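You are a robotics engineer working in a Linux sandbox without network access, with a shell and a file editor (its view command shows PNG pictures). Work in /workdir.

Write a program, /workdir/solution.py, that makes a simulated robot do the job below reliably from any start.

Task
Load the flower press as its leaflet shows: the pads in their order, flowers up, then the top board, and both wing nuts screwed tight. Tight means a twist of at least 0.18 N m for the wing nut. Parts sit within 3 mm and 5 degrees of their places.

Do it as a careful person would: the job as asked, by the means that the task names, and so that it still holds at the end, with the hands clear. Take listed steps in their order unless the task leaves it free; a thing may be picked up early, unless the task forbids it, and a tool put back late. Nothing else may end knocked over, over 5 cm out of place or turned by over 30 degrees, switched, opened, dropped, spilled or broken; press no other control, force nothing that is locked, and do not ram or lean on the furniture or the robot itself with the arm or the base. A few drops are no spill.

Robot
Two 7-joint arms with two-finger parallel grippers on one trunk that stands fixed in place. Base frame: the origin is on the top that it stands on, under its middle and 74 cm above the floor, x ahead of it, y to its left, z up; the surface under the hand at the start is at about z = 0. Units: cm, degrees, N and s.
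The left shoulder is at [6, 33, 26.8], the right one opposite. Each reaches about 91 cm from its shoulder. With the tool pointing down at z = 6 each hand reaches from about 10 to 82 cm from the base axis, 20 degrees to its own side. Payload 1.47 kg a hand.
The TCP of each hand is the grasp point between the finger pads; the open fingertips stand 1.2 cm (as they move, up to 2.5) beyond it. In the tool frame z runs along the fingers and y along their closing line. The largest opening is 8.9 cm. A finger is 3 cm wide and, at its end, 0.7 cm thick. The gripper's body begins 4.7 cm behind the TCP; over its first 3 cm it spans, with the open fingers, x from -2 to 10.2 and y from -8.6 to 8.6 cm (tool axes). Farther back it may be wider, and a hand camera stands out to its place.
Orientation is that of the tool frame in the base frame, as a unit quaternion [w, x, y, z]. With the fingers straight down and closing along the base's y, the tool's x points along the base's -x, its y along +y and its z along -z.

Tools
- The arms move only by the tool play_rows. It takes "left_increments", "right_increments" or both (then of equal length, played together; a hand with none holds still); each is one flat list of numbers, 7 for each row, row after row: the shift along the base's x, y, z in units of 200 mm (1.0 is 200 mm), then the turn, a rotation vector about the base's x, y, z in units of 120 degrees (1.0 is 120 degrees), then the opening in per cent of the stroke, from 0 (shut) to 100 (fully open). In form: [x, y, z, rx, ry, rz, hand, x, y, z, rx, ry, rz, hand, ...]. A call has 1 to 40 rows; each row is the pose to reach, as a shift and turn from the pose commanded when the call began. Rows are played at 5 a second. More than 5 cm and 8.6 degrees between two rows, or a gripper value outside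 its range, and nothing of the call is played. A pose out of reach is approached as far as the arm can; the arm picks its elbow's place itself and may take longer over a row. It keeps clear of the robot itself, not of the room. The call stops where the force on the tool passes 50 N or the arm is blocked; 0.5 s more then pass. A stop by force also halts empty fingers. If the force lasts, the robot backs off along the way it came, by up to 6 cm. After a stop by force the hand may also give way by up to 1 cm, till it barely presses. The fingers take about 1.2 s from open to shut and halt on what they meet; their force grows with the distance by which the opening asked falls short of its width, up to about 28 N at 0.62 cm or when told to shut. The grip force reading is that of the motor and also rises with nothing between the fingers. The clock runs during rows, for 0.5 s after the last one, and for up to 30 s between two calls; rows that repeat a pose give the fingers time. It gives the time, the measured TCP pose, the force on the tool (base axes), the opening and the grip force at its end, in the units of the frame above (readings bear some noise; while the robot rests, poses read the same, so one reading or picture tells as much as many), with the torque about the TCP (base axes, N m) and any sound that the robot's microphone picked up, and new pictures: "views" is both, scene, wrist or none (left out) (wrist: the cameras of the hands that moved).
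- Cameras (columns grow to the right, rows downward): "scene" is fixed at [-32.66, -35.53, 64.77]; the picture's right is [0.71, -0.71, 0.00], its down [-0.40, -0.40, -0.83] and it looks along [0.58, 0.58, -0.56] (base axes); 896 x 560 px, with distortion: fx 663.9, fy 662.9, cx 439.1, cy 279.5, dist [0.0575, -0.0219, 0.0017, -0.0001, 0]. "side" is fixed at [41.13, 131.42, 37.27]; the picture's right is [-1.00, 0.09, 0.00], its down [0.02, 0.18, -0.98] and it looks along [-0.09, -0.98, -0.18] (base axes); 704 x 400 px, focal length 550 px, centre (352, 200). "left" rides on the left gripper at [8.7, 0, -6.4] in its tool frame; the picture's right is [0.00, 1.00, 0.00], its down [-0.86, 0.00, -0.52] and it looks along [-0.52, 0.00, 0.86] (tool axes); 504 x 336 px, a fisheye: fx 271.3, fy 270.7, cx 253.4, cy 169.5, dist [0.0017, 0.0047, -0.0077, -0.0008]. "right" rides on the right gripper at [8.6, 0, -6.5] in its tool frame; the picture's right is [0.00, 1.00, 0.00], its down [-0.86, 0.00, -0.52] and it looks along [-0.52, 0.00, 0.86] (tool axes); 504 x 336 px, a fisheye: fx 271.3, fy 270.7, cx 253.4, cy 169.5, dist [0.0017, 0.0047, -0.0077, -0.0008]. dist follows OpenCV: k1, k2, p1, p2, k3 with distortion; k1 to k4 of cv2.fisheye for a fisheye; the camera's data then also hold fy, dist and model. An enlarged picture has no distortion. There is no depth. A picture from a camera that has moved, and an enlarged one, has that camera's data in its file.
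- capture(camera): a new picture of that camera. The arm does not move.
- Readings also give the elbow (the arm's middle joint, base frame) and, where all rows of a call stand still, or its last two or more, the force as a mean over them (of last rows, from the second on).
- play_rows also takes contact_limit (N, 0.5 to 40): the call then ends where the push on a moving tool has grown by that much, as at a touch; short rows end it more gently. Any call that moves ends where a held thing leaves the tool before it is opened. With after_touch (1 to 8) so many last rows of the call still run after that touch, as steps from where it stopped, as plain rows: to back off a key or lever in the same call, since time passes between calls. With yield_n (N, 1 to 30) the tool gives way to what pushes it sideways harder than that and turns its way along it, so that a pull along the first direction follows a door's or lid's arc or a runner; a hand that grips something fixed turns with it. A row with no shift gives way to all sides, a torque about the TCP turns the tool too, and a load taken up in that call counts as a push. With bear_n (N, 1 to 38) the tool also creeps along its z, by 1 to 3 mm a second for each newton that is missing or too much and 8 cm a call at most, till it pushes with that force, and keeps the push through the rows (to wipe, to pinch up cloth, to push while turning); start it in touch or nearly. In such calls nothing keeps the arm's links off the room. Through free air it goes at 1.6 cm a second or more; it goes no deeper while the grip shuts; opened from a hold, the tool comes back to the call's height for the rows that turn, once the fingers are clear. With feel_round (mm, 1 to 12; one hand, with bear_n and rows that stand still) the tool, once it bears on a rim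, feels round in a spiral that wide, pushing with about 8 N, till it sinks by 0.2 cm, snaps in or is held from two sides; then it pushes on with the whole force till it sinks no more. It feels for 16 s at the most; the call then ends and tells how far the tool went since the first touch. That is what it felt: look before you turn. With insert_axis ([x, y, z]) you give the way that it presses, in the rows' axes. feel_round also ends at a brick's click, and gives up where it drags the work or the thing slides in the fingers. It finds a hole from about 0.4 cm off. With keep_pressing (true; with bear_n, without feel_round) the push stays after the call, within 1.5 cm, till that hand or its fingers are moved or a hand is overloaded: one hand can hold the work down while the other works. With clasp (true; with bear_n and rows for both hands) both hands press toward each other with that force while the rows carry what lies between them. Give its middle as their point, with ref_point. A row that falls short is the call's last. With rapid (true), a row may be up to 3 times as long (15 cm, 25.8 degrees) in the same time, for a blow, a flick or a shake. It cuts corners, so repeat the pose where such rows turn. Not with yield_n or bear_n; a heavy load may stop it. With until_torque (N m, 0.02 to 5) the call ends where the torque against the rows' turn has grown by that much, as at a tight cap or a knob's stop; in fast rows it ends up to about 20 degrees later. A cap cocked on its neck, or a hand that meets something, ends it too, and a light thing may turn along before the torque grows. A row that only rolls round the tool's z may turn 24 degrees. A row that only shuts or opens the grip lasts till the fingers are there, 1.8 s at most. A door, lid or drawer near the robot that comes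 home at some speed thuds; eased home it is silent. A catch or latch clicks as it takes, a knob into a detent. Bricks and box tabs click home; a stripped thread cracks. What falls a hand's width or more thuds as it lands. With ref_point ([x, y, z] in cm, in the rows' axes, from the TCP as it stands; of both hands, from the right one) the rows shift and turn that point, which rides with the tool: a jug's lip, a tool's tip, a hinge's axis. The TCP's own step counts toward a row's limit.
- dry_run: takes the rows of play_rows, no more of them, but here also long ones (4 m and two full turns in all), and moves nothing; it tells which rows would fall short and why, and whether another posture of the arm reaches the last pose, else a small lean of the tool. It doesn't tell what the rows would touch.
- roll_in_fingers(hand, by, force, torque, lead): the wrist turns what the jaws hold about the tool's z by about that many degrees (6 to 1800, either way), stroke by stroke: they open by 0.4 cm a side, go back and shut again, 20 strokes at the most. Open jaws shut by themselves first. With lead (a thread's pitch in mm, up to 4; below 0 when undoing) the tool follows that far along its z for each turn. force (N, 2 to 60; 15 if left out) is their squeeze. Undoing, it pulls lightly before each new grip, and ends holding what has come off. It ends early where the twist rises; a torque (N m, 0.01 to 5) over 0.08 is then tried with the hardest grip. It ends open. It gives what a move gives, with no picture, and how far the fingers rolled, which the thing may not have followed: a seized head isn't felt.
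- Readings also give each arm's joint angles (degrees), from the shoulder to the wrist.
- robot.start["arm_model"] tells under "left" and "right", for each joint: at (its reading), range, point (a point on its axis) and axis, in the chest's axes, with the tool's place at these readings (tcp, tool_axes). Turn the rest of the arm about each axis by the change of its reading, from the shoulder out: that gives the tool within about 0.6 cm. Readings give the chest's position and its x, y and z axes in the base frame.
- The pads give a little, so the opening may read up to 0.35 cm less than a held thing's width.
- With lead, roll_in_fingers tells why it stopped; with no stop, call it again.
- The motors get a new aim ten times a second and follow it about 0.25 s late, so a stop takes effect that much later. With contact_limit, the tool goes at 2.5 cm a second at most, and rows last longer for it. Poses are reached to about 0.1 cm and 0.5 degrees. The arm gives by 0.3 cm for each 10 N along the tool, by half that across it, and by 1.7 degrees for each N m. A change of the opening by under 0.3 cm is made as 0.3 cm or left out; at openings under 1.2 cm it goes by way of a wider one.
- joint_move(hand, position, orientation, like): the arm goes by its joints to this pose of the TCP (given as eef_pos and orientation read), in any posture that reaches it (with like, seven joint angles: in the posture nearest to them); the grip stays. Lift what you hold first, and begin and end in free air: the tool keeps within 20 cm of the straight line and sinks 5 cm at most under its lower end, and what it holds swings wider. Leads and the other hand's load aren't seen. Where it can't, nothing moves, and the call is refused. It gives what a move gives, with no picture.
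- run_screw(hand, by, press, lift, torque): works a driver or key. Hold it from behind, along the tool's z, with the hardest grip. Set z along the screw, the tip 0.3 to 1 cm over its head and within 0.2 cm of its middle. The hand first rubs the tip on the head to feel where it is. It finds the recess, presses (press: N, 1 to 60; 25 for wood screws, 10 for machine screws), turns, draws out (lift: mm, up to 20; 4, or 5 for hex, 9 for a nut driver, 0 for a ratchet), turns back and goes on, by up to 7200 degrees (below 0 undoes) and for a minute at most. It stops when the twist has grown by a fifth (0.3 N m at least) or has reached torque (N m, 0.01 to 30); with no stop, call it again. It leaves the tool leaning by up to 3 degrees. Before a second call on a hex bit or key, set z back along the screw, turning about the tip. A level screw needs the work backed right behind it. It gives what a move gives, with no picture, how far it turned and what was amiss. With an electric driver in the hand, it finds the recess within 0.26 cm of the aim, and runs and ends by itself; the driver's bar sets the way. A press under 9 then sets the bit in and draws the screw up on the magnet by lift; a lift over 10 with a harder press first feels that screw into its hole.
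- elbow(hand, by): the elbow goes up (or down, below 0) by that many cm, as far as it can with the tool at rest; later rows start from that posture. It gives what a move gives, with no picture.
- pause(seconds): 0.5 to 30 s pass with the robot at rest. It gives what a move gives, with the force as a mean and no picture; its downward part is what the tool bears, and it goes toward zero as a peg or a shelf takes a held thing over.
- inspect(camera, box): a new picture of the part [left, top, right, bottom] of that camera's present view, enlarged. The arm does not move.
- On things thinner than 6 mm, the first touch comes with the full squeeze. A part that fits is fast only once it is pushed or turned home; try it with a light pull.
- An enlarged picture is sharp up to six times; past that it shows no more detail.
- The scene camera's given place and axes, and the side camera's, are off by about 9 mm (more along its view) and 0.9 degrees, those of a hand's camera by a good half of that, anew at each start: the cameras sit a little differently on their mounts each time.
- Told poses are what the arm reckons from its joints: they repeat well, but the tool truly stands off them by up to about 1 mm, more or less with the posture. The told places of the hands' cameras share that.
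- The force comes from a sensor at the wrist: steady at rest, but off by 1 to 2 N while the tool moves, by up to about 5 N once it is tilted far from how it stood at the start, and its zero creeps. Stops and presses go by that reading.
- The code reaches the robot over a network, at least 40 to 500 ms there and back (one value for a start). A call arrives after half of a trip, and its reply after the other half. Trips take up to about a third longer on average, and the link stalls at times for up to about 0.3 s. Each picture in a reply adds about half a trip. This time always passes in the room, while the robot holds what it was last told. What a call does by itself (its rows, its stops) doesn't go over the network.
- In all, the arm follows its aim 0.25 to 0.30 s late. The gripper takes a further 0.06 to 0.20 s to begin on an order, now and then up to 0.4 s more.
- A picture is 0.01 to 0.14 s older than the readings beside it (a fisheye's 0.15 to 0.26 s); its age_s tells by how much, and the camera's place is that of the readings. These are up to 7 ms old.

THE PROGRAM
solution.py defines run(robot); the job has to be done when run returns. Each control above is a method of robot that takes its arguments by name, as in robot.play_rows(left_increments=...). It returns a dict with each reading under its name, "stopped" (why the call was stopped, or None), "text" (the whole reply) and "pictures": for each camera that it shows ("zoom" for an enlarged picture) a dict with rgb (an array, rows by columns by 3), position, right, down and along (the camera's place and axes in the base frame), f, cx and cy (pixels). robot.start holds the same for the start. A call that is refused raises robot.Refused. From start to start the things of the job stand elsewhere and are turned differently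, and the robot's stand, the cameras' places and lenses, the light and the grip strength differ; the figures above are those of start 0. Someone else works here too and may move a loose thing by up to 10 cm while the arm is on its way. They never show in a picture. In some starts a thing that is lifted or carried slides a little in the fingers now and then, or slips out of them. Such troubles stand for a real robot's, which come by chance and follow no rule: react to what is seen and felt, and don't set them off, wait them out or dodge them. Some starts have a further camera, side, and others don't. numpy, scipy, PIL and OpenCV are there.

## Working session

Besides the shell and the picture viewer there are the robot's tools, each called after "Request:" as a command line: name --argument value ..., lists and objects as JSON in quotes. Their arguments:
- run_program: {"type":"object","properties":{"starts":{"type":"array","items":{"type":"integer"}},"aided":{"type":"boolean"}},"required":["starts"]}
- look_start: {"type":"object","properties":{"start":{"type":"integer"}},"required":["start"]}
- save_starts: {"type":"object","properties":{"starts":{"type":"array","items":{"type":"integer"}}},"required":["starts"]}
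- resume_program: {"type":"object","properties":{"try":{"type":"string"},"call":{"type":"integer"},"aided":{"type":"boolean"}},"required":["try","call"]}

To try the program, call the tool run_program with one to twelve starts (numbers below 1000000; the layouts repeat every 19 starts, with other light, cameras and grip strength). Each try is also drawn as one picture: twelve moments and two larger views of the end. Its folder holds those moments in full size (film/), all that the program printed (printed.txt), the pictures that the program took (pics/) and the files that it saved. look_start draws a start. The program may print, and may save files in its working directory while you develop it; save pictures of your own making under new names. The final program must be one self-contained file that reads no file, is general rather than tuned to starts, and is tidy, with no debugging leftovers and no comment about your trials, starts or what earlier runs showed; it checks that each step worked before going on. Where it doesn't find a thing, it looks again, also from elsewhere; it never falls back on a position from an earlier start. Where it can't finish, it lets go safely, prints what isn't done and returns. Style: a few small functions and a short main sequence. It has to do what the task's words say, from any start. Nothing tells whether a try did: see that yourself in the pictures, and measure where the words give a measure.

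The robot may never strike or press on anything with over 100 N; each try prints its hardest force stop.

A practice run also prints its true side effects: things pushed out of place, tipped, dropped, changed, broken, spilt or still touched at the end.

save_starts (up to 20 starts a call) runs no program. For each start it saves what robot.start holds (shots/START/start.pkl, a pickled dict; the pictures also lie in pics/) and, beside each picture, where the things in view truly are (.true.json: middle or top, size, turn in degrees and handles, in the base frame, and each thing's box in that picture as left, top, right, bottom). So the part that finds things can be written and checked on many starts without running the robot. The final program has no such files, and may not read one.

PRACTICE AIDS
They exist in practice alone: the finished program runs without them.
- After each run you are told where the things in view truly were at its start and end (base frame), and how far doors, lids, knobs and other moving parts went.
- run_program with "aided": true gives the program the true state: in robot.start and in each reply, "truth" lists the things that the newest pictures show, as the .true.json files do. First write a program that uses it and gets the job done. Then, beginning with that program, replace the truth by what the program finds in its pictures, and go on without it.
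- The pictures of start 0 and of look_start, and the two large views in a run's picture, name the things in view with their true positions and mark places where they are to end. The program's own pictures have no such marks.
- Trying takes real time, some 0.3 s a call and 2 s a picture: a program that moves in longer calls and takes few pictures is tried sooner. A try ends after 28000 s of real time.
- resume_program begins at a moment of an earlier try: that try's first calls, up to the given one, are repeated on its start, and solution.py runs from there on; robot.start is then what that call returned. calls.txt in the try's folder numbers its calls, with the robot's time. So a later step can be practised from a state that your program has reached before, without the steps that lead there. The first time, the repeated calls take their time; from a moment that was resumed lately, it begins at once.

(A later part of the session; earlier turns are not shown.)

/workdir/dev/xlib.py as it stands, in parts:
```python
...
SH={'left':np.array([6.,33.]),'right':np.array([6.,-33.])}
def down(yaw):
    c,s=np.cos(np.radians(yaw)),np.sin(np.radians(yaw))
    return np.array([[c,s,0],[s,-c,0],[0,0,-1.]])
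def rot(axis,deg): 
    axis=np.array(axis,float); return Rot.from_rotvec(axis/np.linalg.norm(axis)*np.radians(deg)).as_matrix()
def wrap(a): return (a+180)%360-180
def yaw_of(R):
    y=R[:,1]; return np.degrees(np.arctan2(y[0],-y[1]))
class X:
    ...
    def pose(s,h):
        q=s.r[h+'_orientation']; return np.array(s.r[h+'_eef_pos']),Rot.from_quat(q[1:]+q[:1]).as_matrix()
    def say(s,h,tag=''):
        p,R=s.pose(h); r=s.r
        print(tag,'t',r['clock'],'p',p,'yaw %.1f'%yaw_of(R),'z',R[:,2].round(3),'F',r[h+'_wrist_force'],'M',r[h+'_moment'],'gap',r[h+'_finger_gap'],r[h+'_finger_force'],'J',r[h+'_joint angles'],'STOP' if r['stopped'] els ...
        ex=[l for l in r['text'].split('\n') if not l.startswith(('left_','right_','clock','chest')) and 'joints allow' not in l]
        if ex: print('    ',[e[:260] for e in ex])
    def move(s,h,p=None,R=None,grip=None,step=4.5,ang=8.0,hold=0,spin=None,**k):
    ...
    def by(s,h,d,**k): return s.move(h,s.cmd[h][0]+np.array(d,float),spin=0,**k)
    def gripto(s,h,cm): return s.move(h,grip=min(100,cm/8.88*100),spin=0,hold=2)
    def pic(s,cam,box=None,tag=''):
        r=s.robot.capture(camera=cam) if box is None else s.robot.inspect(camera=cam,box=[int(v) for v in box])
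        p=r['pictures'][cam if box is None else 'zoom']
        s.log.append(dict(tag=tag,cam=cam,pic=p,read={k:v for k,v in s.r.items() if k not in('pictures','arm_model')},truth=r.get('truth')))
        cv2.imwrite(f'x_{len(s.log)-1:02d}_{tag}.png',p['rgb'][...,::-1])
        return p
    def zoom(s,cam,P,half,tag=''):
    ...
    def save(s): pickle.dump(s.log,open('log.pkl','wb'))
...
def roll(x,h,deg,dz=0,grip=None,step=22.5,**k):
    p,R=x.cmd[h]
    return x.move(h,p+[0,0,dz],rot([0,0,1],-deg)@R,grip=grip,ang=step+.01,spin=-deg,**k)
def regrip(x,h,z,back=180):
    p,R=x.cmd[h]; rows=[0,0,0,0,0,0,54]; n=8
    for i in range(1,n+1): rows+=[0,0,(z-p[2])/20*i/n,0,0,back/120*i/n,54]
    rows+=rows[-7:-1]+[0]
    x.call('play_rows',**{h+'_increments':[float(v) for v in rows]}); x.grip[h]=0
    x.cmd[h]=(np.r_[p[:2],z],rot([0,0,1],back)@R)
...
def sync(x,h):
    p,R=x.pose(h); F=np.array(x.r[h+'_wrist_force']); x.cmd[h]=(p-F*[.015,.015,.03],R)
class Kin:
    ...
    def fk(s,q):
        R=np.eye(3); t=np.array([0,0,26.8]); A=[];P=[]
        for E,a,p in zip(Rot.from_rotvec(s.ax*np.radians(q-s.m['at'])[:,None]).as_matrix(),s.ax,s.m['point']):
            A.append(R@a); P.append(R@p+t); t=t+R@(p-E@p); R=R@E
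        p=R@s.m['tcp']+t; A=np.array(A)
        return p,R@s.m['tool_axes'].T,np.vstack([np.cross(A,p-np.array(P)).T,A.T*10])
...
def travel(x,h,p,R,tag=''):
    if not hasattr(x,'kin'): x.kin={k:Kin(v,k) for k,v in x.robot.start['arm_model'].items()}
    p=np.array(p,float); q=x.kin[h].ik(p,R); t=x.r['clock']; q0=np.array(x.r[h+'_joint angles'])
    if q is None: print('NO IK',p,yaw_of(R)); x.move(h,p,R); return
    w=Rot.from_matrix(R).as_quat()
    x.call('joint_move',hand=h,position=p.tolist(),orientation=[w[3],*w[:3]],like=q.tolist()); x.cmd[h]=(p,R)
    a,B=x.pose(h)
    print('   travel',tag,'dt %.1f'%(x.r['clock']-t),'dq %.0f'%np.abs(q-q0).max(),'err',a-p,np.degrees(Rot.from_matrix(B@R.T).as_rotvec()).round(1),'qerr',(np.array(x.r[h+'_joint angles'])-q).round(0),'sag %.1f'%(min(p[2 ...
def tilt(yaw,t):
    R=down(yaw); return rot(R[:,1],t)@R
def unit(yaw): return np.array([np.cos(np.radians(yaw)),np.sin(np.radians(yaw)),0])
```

View /workdir/v/lay.png

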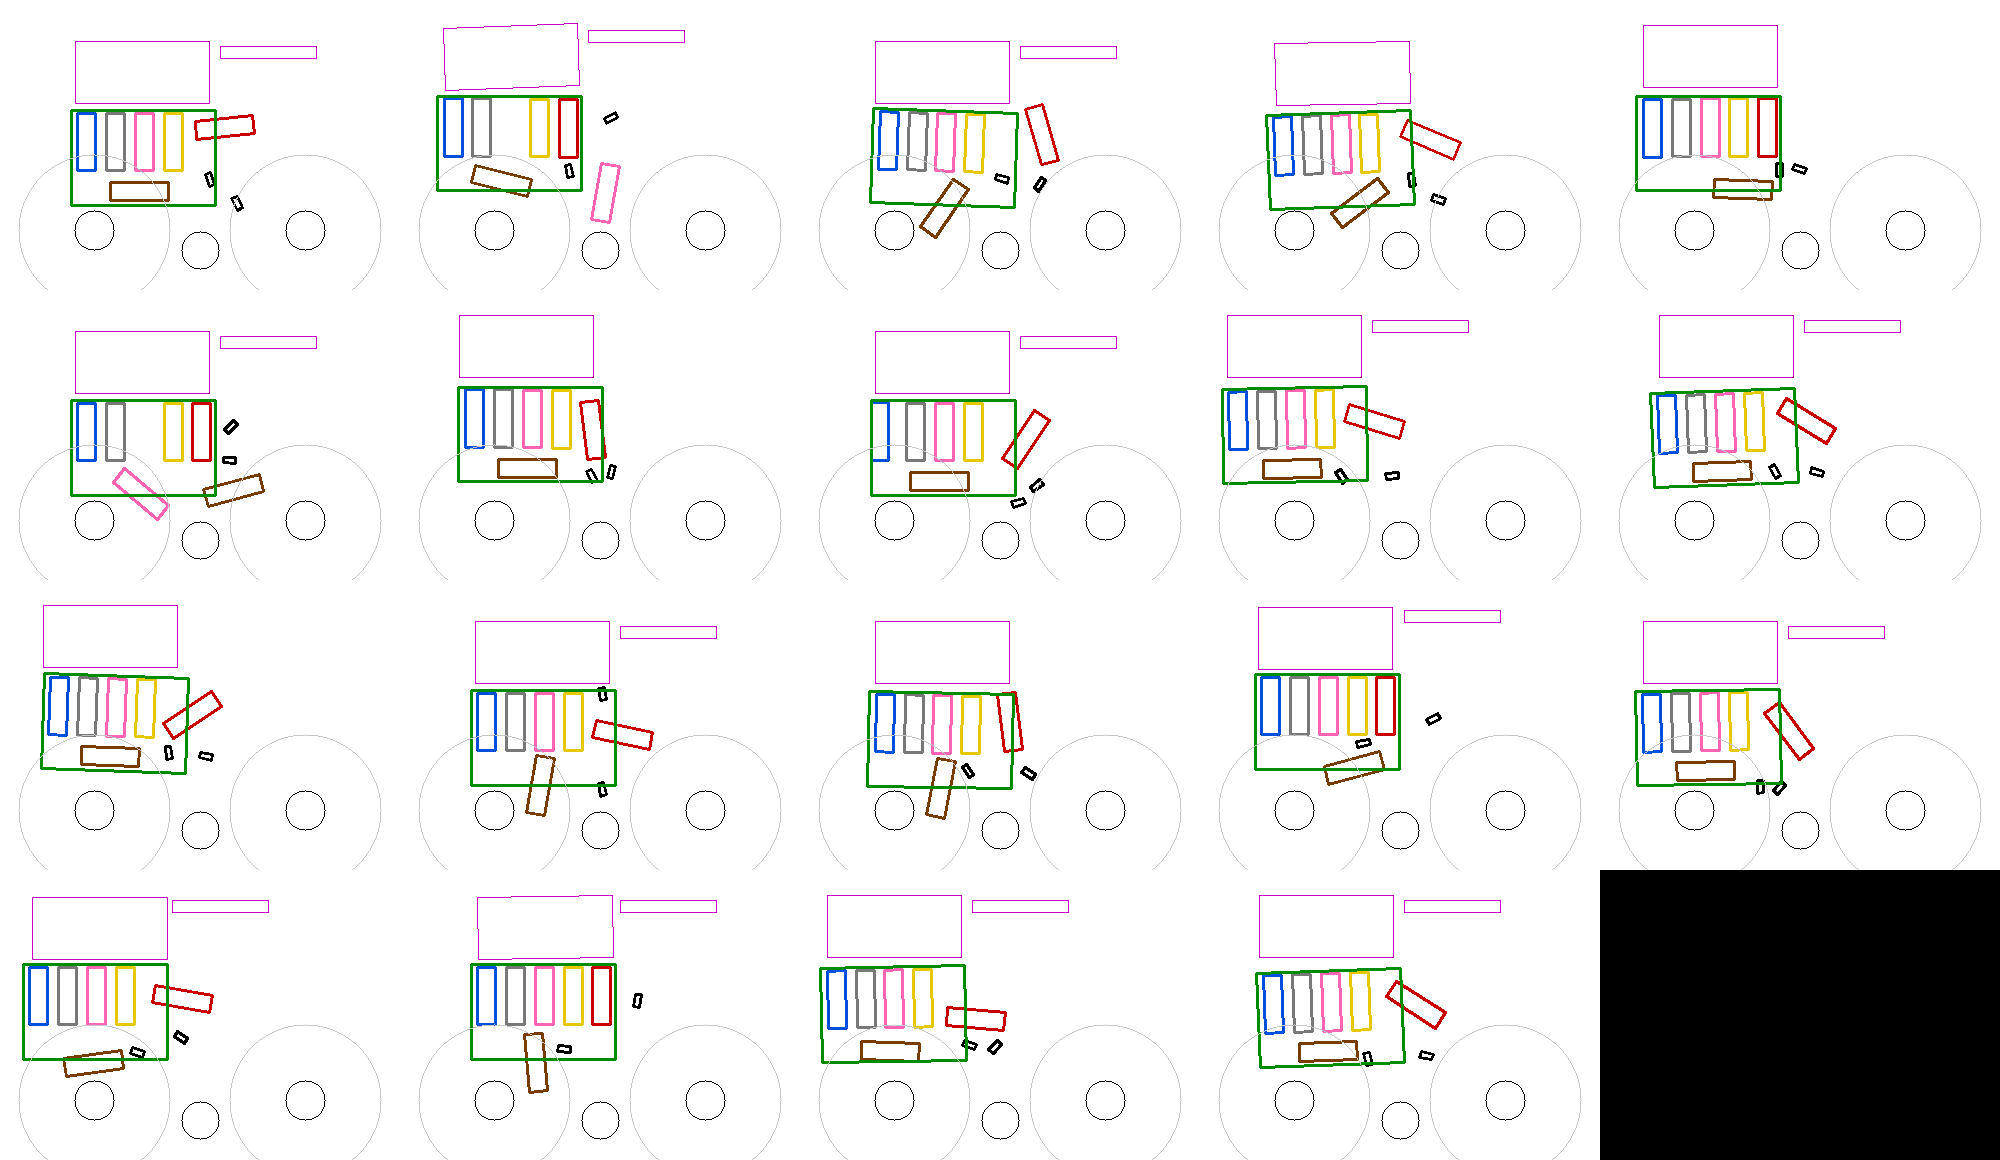

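```bash
cd /workdir && cat > dev/t2.py <<'E'
exec(open('dev/xlib.py').read())
np.set_printoptions(precision=1,suppress=True)
s=pickle.load(open('shots/0/start.pkl','rb')); K=Kin(s['arm_model']['left'],'left')
def pts(K,q):
    R=np.eye(3); t=np.array([0,0,26.8]); P=[]
    for E,p in zip(Rot.from_rotvec(K.ax*np.radians(q-K.m['at'])[:,None]).as_matrix(),K.m['point']):
        P.append(R@p+t); t=t+R@(p-E@p); R=R@E
    return np.array(P)
def ik(p,R,q,fix):
    q=np.array(q,float); free=[i for i in range(7) if i!=fix]
    for _ in range(100):
        a,B,J=K.fk(q); e=np.r_[p-a,10*Rot.from_matrix(R@B.T).as_rotvec()]
        if np.linalg.norm(e)<.02: break
        J=J[:,free]; dq=np.degrees(np.linalg.solve(J.T@J+.5*np.eye(6),J.T@e)); q[free]+=dq*min(1,15/np.abs(dq).max())
    else: return None
    return q
for r in (13,15,17,20,23,26):
  p=np.array([6+r,33,3.2])
  for j5 in (0,30,60,90,120,150,165):
    for seed in ([0,-20,0,165,j5,30,0],[0,-20,0,165,j5,-30,0],[-60,40,110,165,j5,60,0],[60,40,-110,165,j5,60,0],[60,40,-110,165,j5,-60,0],[-60,40,110,165,j5,-60,0]):
        q=ik(p,down(0),seed,4)
        if q is not None and (q[:6]>K.m['range'][:6,0]+2).all() and (q[:6]<K.m['range'][:6,1]-2).all(): print(r,j5,q,'elbow',pts(K,q)[3],'wrist',pts(K,q)[5]); break
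E
python3 dev/t2.py
```

```text
13 120 [ 88.3 -40.7 -63.8 176.2 120.  -42.5 -96.7] elbow [10.2 50.5 50.5] wrist [19.9 25.5 27.9]
13 150 [  61.7  -17.5  -46.3  169.7  150.   -25.7 -135.8] elbow [ 6.8 39.5 55.8] wrist [24.5 27.7 27.9]
13 165 [  38.3  -11.7  -30.3  167.7  165.   -23.2 -157.7] elbow [ 6.5 36.  56.4] wrist [26.  30.1 27.9]
15 120 [  90.9  -37.5  -68.9  172.   120.   -41.  -100.5] elbow [11.2 49.3 51.2] wrist [22.4 25.5 27.9]
15 150 [  70.7  -15.   -57.1  165.7  150.   -25.7 -138. ] elbow [ 8.6 39.  55.8] wrist [26.7 27.9 27.9]
15 165 [  50.    -8.7  -43.   163.8  165.   -23.4 -158.8] elbow [ 8.3 35.8 56.3] wrist [28.1 30.3 27.9]
17 120 [  94.6  -35.7  -74.5  167.8  120.   -40.5 -103.7] elbow [12.3 48.5 51.4] wrist [24.8 25.6 27.9]
17 150 [  82.5  -13.5  -70.3  161.7  150.   -26.1 -139.8] elbow [10.2 38.7 55.7] wrist [28.8 28.1 27.9]
17 165 [  70.4   -6.7  -64.1  159.8  165.   -23.9 -159.7] elbow [10.1 35.7 56.2] wrist [30.2 30.4 27.9]
20 60 [-38.3 -43.1  61.3 178.6  60.   43.8 -36.5] elbow [-5.4 18.1 49.9] wrist [19.9 28.5 27.9]
20 90 [ -54.3 -101.5   89.1  175.5   90.   101.5  -49.7] elbow [-6.5  6.6 21. ] wrist [21.1 27.2 27.9]
20 120 [ 101.1  -34.9  -82.8  161.5  120.   -41.  -107.6] elbow [14.2 47.9 51.2] wrist [28.3 25.8 27.9]
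20 150 [ 102.2  -13.2  -91.4  155.7  150.   -27.1 -142.1] elbow [12.6 38.5 55.3] wrist [32.  28.3 27.9]
20 165 [ 110.8   -6.5 -105.2  154.   165.   -25.  -160.9] elbow [12.4 35.6 55.8] wrist [33.2 30.5 27.9]
23 0 [ -0.  -20.9   0.  177.    0.   23.9  -0. ] elbow [ 0.4 33.  56. ] wrist [21.4 33.  27.9]
23 30 [-24.5 -23.3  34.8 175.8  30.   26.8 -19.2] elbow [ 0.3 27.1 55.4] wrist [21.8 30.5 27.9]
23 60 [-50.  -37.8  68.3 172.4  60.   41.1 -39.3] elbow [-0.8 17.3 51.2] wrist [23.1 28.2 27.9]
23 90 [-63.5 -99.6  88.2 169.4  90.   99.8 -52.8] elbow [-2.2  4.8 22.1] wrist [24.4 27.  27.9]
23 120 [ 107.6  -35.7  -90.4  155.2  120.   -42.4 -110.9] elbow [16.2 47.8 50.6] wrist [31.7 25.9 27.9]
23 150 [ 119.2  -14.8 -109.3  149.6  150.   -28.7 -143.9] elbow [14.8 38.6 54.7] wrist [35.1 28.5 27.9]
23 165 [ 138.1   -9.2 -133.   147.9  165.   -26.6 -161.8] elbow [14.7 35.6 55.2] wrist [36.2 30.6 27.9]
26 0 [ -0.  -13.9   0.  171.3   0.   22.6   0. ] elbow [ 4.1 33.  56.5] wrist [24.4 33.  27.9]
26 30 [-36.8 -17.7  45.4 170.   30.   25.7 -20.3] elbow [ 3.9 26.8 55.8] wrist [24.9 30.4 27.9]
26 60 [-61.5 -35.4  76.2 166.5  60.   40.5 -41. ] elbow [ 2.9 16.5 51.4] wrist [26.3 28.  27.9]
26 90 [-71.  -97.9  87.7 163.5  90.   98.3 -54.3] elbow [ 1.5  3.8 23. ] wrist [27.6 26.8 27.9]
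26 120 [ 113.4  -37.7  -96.7  148.7  120.   -44.5 -114. ] elbow [18.1 47.8 49.6] wrist [35.1 26.1 27.9]
26 150 [ 131.1  -17.5 -121.8  143.4  150.   -30.7 -145.5] elbow [16.9 38.7 53.9] wrist [38.2 28.7 27.9]
26 165 [ 150.8  -12.8 -146.   141.7  165.   -28.5 -162.6] elbow [16.8 35.7 54.4] wrist [39.3 30.7 27.9]
```

```bash
cd /workdir && cat > dev/e6.py <<'E'
L='left'; Rt='right'; F=np.diag([1.,-1,-1])
def ik2(s,p,R):
    d=np.array(p)[:2]-s.base; az=np.degrees(np.arctan2(d[1],d[0])); rel=wrap(yaw_of(R)-az)
    for q,fix in((np.array([s.sg*az,0,0,125,0,55,-s.sg*rel]),2),(np.array([s.sg*az+85,-14,-72,160,150,-26,-s.sg*rel-140]),4)):
        free=[i for i in range(7) if i!=fix]
        for _ in range(40):
            a,B,J=s.fk(q); e=np.r_[p-a,10*Rot.from_matrix(R@B.T).as_rotvec()]
            if np.linalg.norm(e)<.02: break
            J=J[:,free]; dq=np.degrees(np.linalg.solve(J.T@J+.5*np.eye(6),J.T@e)); q[free]+=dq*min(1,25/np.abs(dq).max())
        else: continue
        q[6]=wrap(q[6])
        if (q>s.m['range'][:,0]+5).all() and (q<s.m['range'][:,1]-5).all(): return q
        if q[3]<170 or s.sg>0: return None
Kin.ik=ik2
def tpose(x,t):
    c=np.array(t['centre']); u=unit(t['yaw']); R=np.array([u,np.cross([0,0,1],u),[0,0,1]]).T
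    if t['tilt']:
        s=np.sign(u@(np.array(x.board)-c)); R=rot(R[:,1],-s*t['tilt'])@R
    return c,R
def okay(x,h,p,R): return x.kin[h].ik(np.array(p),R) is not None
def seen(x,name):
    for t in x.r['truth']: x.known[t['name']]=t
    return x.known[name]
def trav(x,h,p,R,q=None):
    if q is None: return travel(x,h,p,R)
    k=x.kin[h]; old=k.ik; k.ik=lambda *a:q; travel(x,h,p,R); k.ik=old
def rel(x):
    T=x.r['truth']; b=[t for t in T if t['name'] in('press base','top board')]
    return [(t['centre'],t['yaw']) for t in T if t['name']=='wing nut' and t['centre'][2]>5], b[0]['yaw'] if b else None
def brief(x,tag):
    r=x.r; print(tag,r['clock'],r['left_eef_pos'],'yaw %.1f'%yaw_of(x.pose(L)[1]),'F',r['left_wrist_force'],'Mz',r['left_moment'][2],'gap',r['left_finger_gap'],'RF',r['right_wrist_force'],(r['stopped'] or '')[11:55],rel(x),[l for l in r['text'].split('\n') if 'sound' in l or 'crack' in l or 'micro' in l])
def ladder(x,tqs):
    for tq in tqs:
        x.cmd[L]=(x.cmd[L][0],down(yaw_of(x.pose(L)[1])))
        if x.r['left_joint angles'][6]<-125:
            x.gripto(L,4.8); roll(x,L,-170); x.gripto(L,0); print('regrip')
        r=roll(x,L,44,step=2,until_torque=tq); brief(x,'tq %.2f'%tq)
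        x.cmd[L]=(x.cmd[L][0],down(yaw_of(x.pose(L)[1]))); roll(x,L,-5,step=2.5); brief(x,'   back')
def run(robot):
    x=X(robot); x.known={}; x.board=seen(x,'craft board')['centre']; x.nuts=[np.array(t['centre'][:2]+[t['yaw'],t['tilt'],t['centre'][2]]) for t in x.r['truth'] if t['name']=='wing nut']
    try:
        park=lambda:travel(x,Rt,[27,-33,56],down(0))
        park()
        for p,yaw,t in [([26,44,26],0,25),([24,18,26],0,25),([24,-12,26],0,25),([27,20,26],-160,15),([28,0,26],-90,20)]:
            travel(x,L,p,tilt(yaw,t)); x.pic(L,tag='L')
        b=seen(x,'press base'); c=np.array(b['centre']); u=unit(b['yaw'])
        if np.linalg.norm((c+u*7.5)[:2]-SH[L])<np.linalg.norm((c-u*7.5)[:2]-SH[L]): u=-u
        bolt=c+u*7.5+[0,0,1.5]; a=np.degrees(np.arctan2(u[1],u[0]))
        pts=[n[:2] for n in x.nuts]+[np.array(t['centre'][:2])+unit(t['yaw'])[:2]*k for n,t in x.known.items() if 'pad' in n or n=='top board' for k in(-5,0,5)]
        best=None
        for sx in range(22,36):
            for sy in range(-26,int(x.board[1]-22.5-5)):
                if min(np.hypot(max(0,abs(p[0]-sx)-9),max(0,abs(p[1]-sy)-3)) for p in pts)>7 and (best is None or np.hypot(sx-28,sy)<best[0]): best=(np.hypot(sx-28,sy),sx,sy)
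        spot=np.array([best[1],best[2],0.]) if best else np.array([28,-26,0.]); print('spot',spot)
        out=(bolt[:2]-SH[L]); R=max((down(a+90),down(a-90)),key=lambda R:R[:2,0]@out); q=x.kin[L].ik(bolt,R)
        travel(x,L,bolt+[0,0,14],R) if q[4]<100 else trav(x,L,bolt+[0,0,14],R,q)
        x.gripto(L,5); x.pic(L,tag='base'); x.move(L,bolt+[0,0,6],R); x.say(L,'above')
        x.move(L,bolt,R,step=1,contact_limit=6); x.gripto(L,0); x.say(L,'grip'); x.by(L,[0,0,7]); x.say(L,'lift'); print(seen(x,'press base'))
        turn=min((wrap(-a),wrap(180-a)),key=abs); T=rot([0,0,1],turn); g=spot+T@u*7.5+[0,0,bolt[2]+7]
        travel(x,L,g,T@R); print(seen(x,'press base')); x.pic(L,tag='basecarry')
        x.move(L,g-[0,0,9],T@R,step=.5,contact_limit=5); x.gripto(L,5); x.by(L,[0,0,9]); b=seen(x,'press base'); print(b)
        travel(x,L,np.r_[b['centre'][:2],16],down(0)); x.pic(L,tag='press')
        for k,name in enumerate(['buttercup pad','cornflower pad','dog rose pad','plain pad','top board']):
          for attempt in range(4):
            c,R=tpose(x,seen(x,name)); th=1.2 if k==4 else .9; flip=0
            if not okay(x,L,c+[0,0,2],R@F): R=R@rot([0,0,1],180); flip=180
            g=c+R[:,2]*(2.28-th/2); q=x.kin[L].ik(g,R@F)
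            trav(x,L,g+R[:,2]*9,R@F,q); x.gripto(L,7); x.pic(L,tag='pre%d'%k); c,R=tpose(x,seen(x,name)); R=R@rot([0,0,1],flip); g=c+R[:,2]*(2.28-th/2)
            x.move(L,g+R[:,2]*3,R@F); x.move(L,g,R@F,step=.5,contact_limit=6); x.gripto(L,0); x.say(L,'grip'); x.by(L,[0,0,9])
            if x.r['left_finger_gap']<5: print('LOST'); x.gripto(L,8.8); x.pic(L,tag='lost'); continue
            b=seen(x,'press base'); yaw=wrap(2*b['yaw'])/2+flip; c=np.array(b['centre']); v=unit(wrap(2*b['yaw'])/2+90)
            travel(x,L,np.r_[c[:2],12]+v*7-down(yaw)[:,0]*2,down(yaw)); x.pic(L,tag='side%d'%k)
            if x.r['left_finger_gap']<5: print('LOST'); x.gripto(L,8.8); x.by(L,[0,0,8]); x.pic(L,tag='lost'); continue
            b=seen(x,'press base'); yaw=wrap(2*b['yaw'])/2+flip; c=np.array(b['centre'])
            x.move(L,np.r_[c[:2],11.3],down(yaw))
            x.move(L,np.r_[c[:2],3.5+.9*k],down(yaw),step=.5,contact_limit=6); x.say(L,'put'); x.gripto(L,7.5); x.move(L,np.r_[c[:2],15],down(yaw)); x.pic(L,tag='placed%d'%k); print(seen(x,name)); break
        b=seen(x,'press base'); c=np.array(b['centre']); yaw=wrap(2*b['yaw'])/2; R=tilt(yaw,10); g=np.r_[c[:2],0.7]-R[:,2]*2.16
        x.gripto(L,8); travel(x,L,g+[0,0,10],R); x.move(L,g,R,step=.5,contact_limit=6); x.gripto(L,0); x.say(L,'pressgrip'); x.by(L,[0,0,4]); print(seen(x,'press base'))
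        sy=next(sy for sy in range(int(x.board[1]-22.5+5),40) if min(np.hypot(max(0,abs(n[0]-32)-9),max(0,abs(n[1]-sy)-3)) for n in x.nuts)>7)
        R=tilt(0,10); g=np.array([32,sy,1.5])-R[:,2]*2.16; travel(x,L,g+[0,0,3.2],R); x.move(L,g-[0,0,1],R,step=.5,contact_limit=8); x.say(L,'pressput'); x.gripto(L,8); x.by(L,[0,0,12]); x.pic(L,tag='press'); print(seen(x,'press base'),seen(x,'top board'))
        for k,n in enumerate(x.nuts):
            R=next((R for R in(down(n[2]),down(n[2]+180)) if okay(x,L,[n[0],n[1],3],R)),None)
            g=np.array([n[0],n[1],n[4]-1.1+2.68]); q=x.kin[L].ik(g,R)
            for attempt in range(1):
                trav(x,L,g+[0,0,8],R,q); x.gripto(L,4); x.zoom(L,[n[0],n[1],n[4]],3.2,'nut')
                x.move(L,g+[0,0,2.5],R); x.move(L,g,R,step=.5,contact_limit=6); x.gripto(L,0); x.say(L,'nut'); x.by(L,[0,0,11])
            if not 1.6<x.r['left_finger_gap']<2: print('nut lost'); continue
            b=seen(x,'press base'); u=unit(wrap(2*b['yaw'])/2)*(2*k-1); c=np.array(b['centre'])+u*7.5; R=down(90)
            travel(x,L,np.r_[c[:2],14],R); x.move(L,np.r_[c[:2],13.3],R); x.pic(L,tag='nutover'); x.zoom(L,np.r_[c[:2],9.8],3.2,'nutover')
            x.move(L,np.r_[c[:2],10.3],R,step=.3,contact_limit=4); brief(x,'touch')
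            if x.pose(L)[0][2]>11:
                x.move(L,spin=0,hold=4,bear_n=6,feel_round=3); x.say(L,'feel'); sync(x,L)
            roll(x,L,180,bear_n=4); brief(x,'first'); z=x.pose(L)[0][2]; sync(x,L); x.cmd[L]=(x.cmd[L][0],down(-90))
            if z>11.1: print('not on'); x.by(L,[0,0,5]); break
            Rf=tilt(np.degrees(np.arctan2(-u[1],-u[0])),-15); f=np.r_[(c-u*15)[:2],7.2]
            try:
                travel(x,Rt,f+[0,-14,12],Rf); travel(x,Rt,f+[0,0,8],Rf); x.move(Rt,f,Rf,grip=90,step=1,contact_limit=6); x.gripto(Rt,6.1); x.say(Rt,'fence')
            except robot.Refused as e: print('REFUSED',e)
            for i in range(16):
                regrip(x,L,max(z,9.9)); x.cmd[L]=(x.cmd[L][0],down(90)); r=roll(x,L,180,dz=-.0625,until_torque=.1); z-=.0625
                if r['stopped'] or i%4==0: brief(x,'roll%d'%i)
                if r['stopped']: break
            ladder(x,(.1,.15,.2,.25,.3) if k==0 else (.1,.2,.3,.2,.4,.5,.6,.7,.8))
            x.gripto(L,4.8); x.by(L,[0,0,6]); x.pic(L,tag='done'); x.zoom(L,np.r_[c[:2],8.3],3.2,'done')
            x.gripto(Rt,8); x.by(Rt,[0,0,9]); travel(x,Rt,f+[0,-14,12],Rf); park()
    finally: x.save()
E
cat dev/xlib.py dev/e6.py > solution.py; python3 -c "import ast;ast.parse(open('solution.py').read())"
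```

```text
(no output)
```

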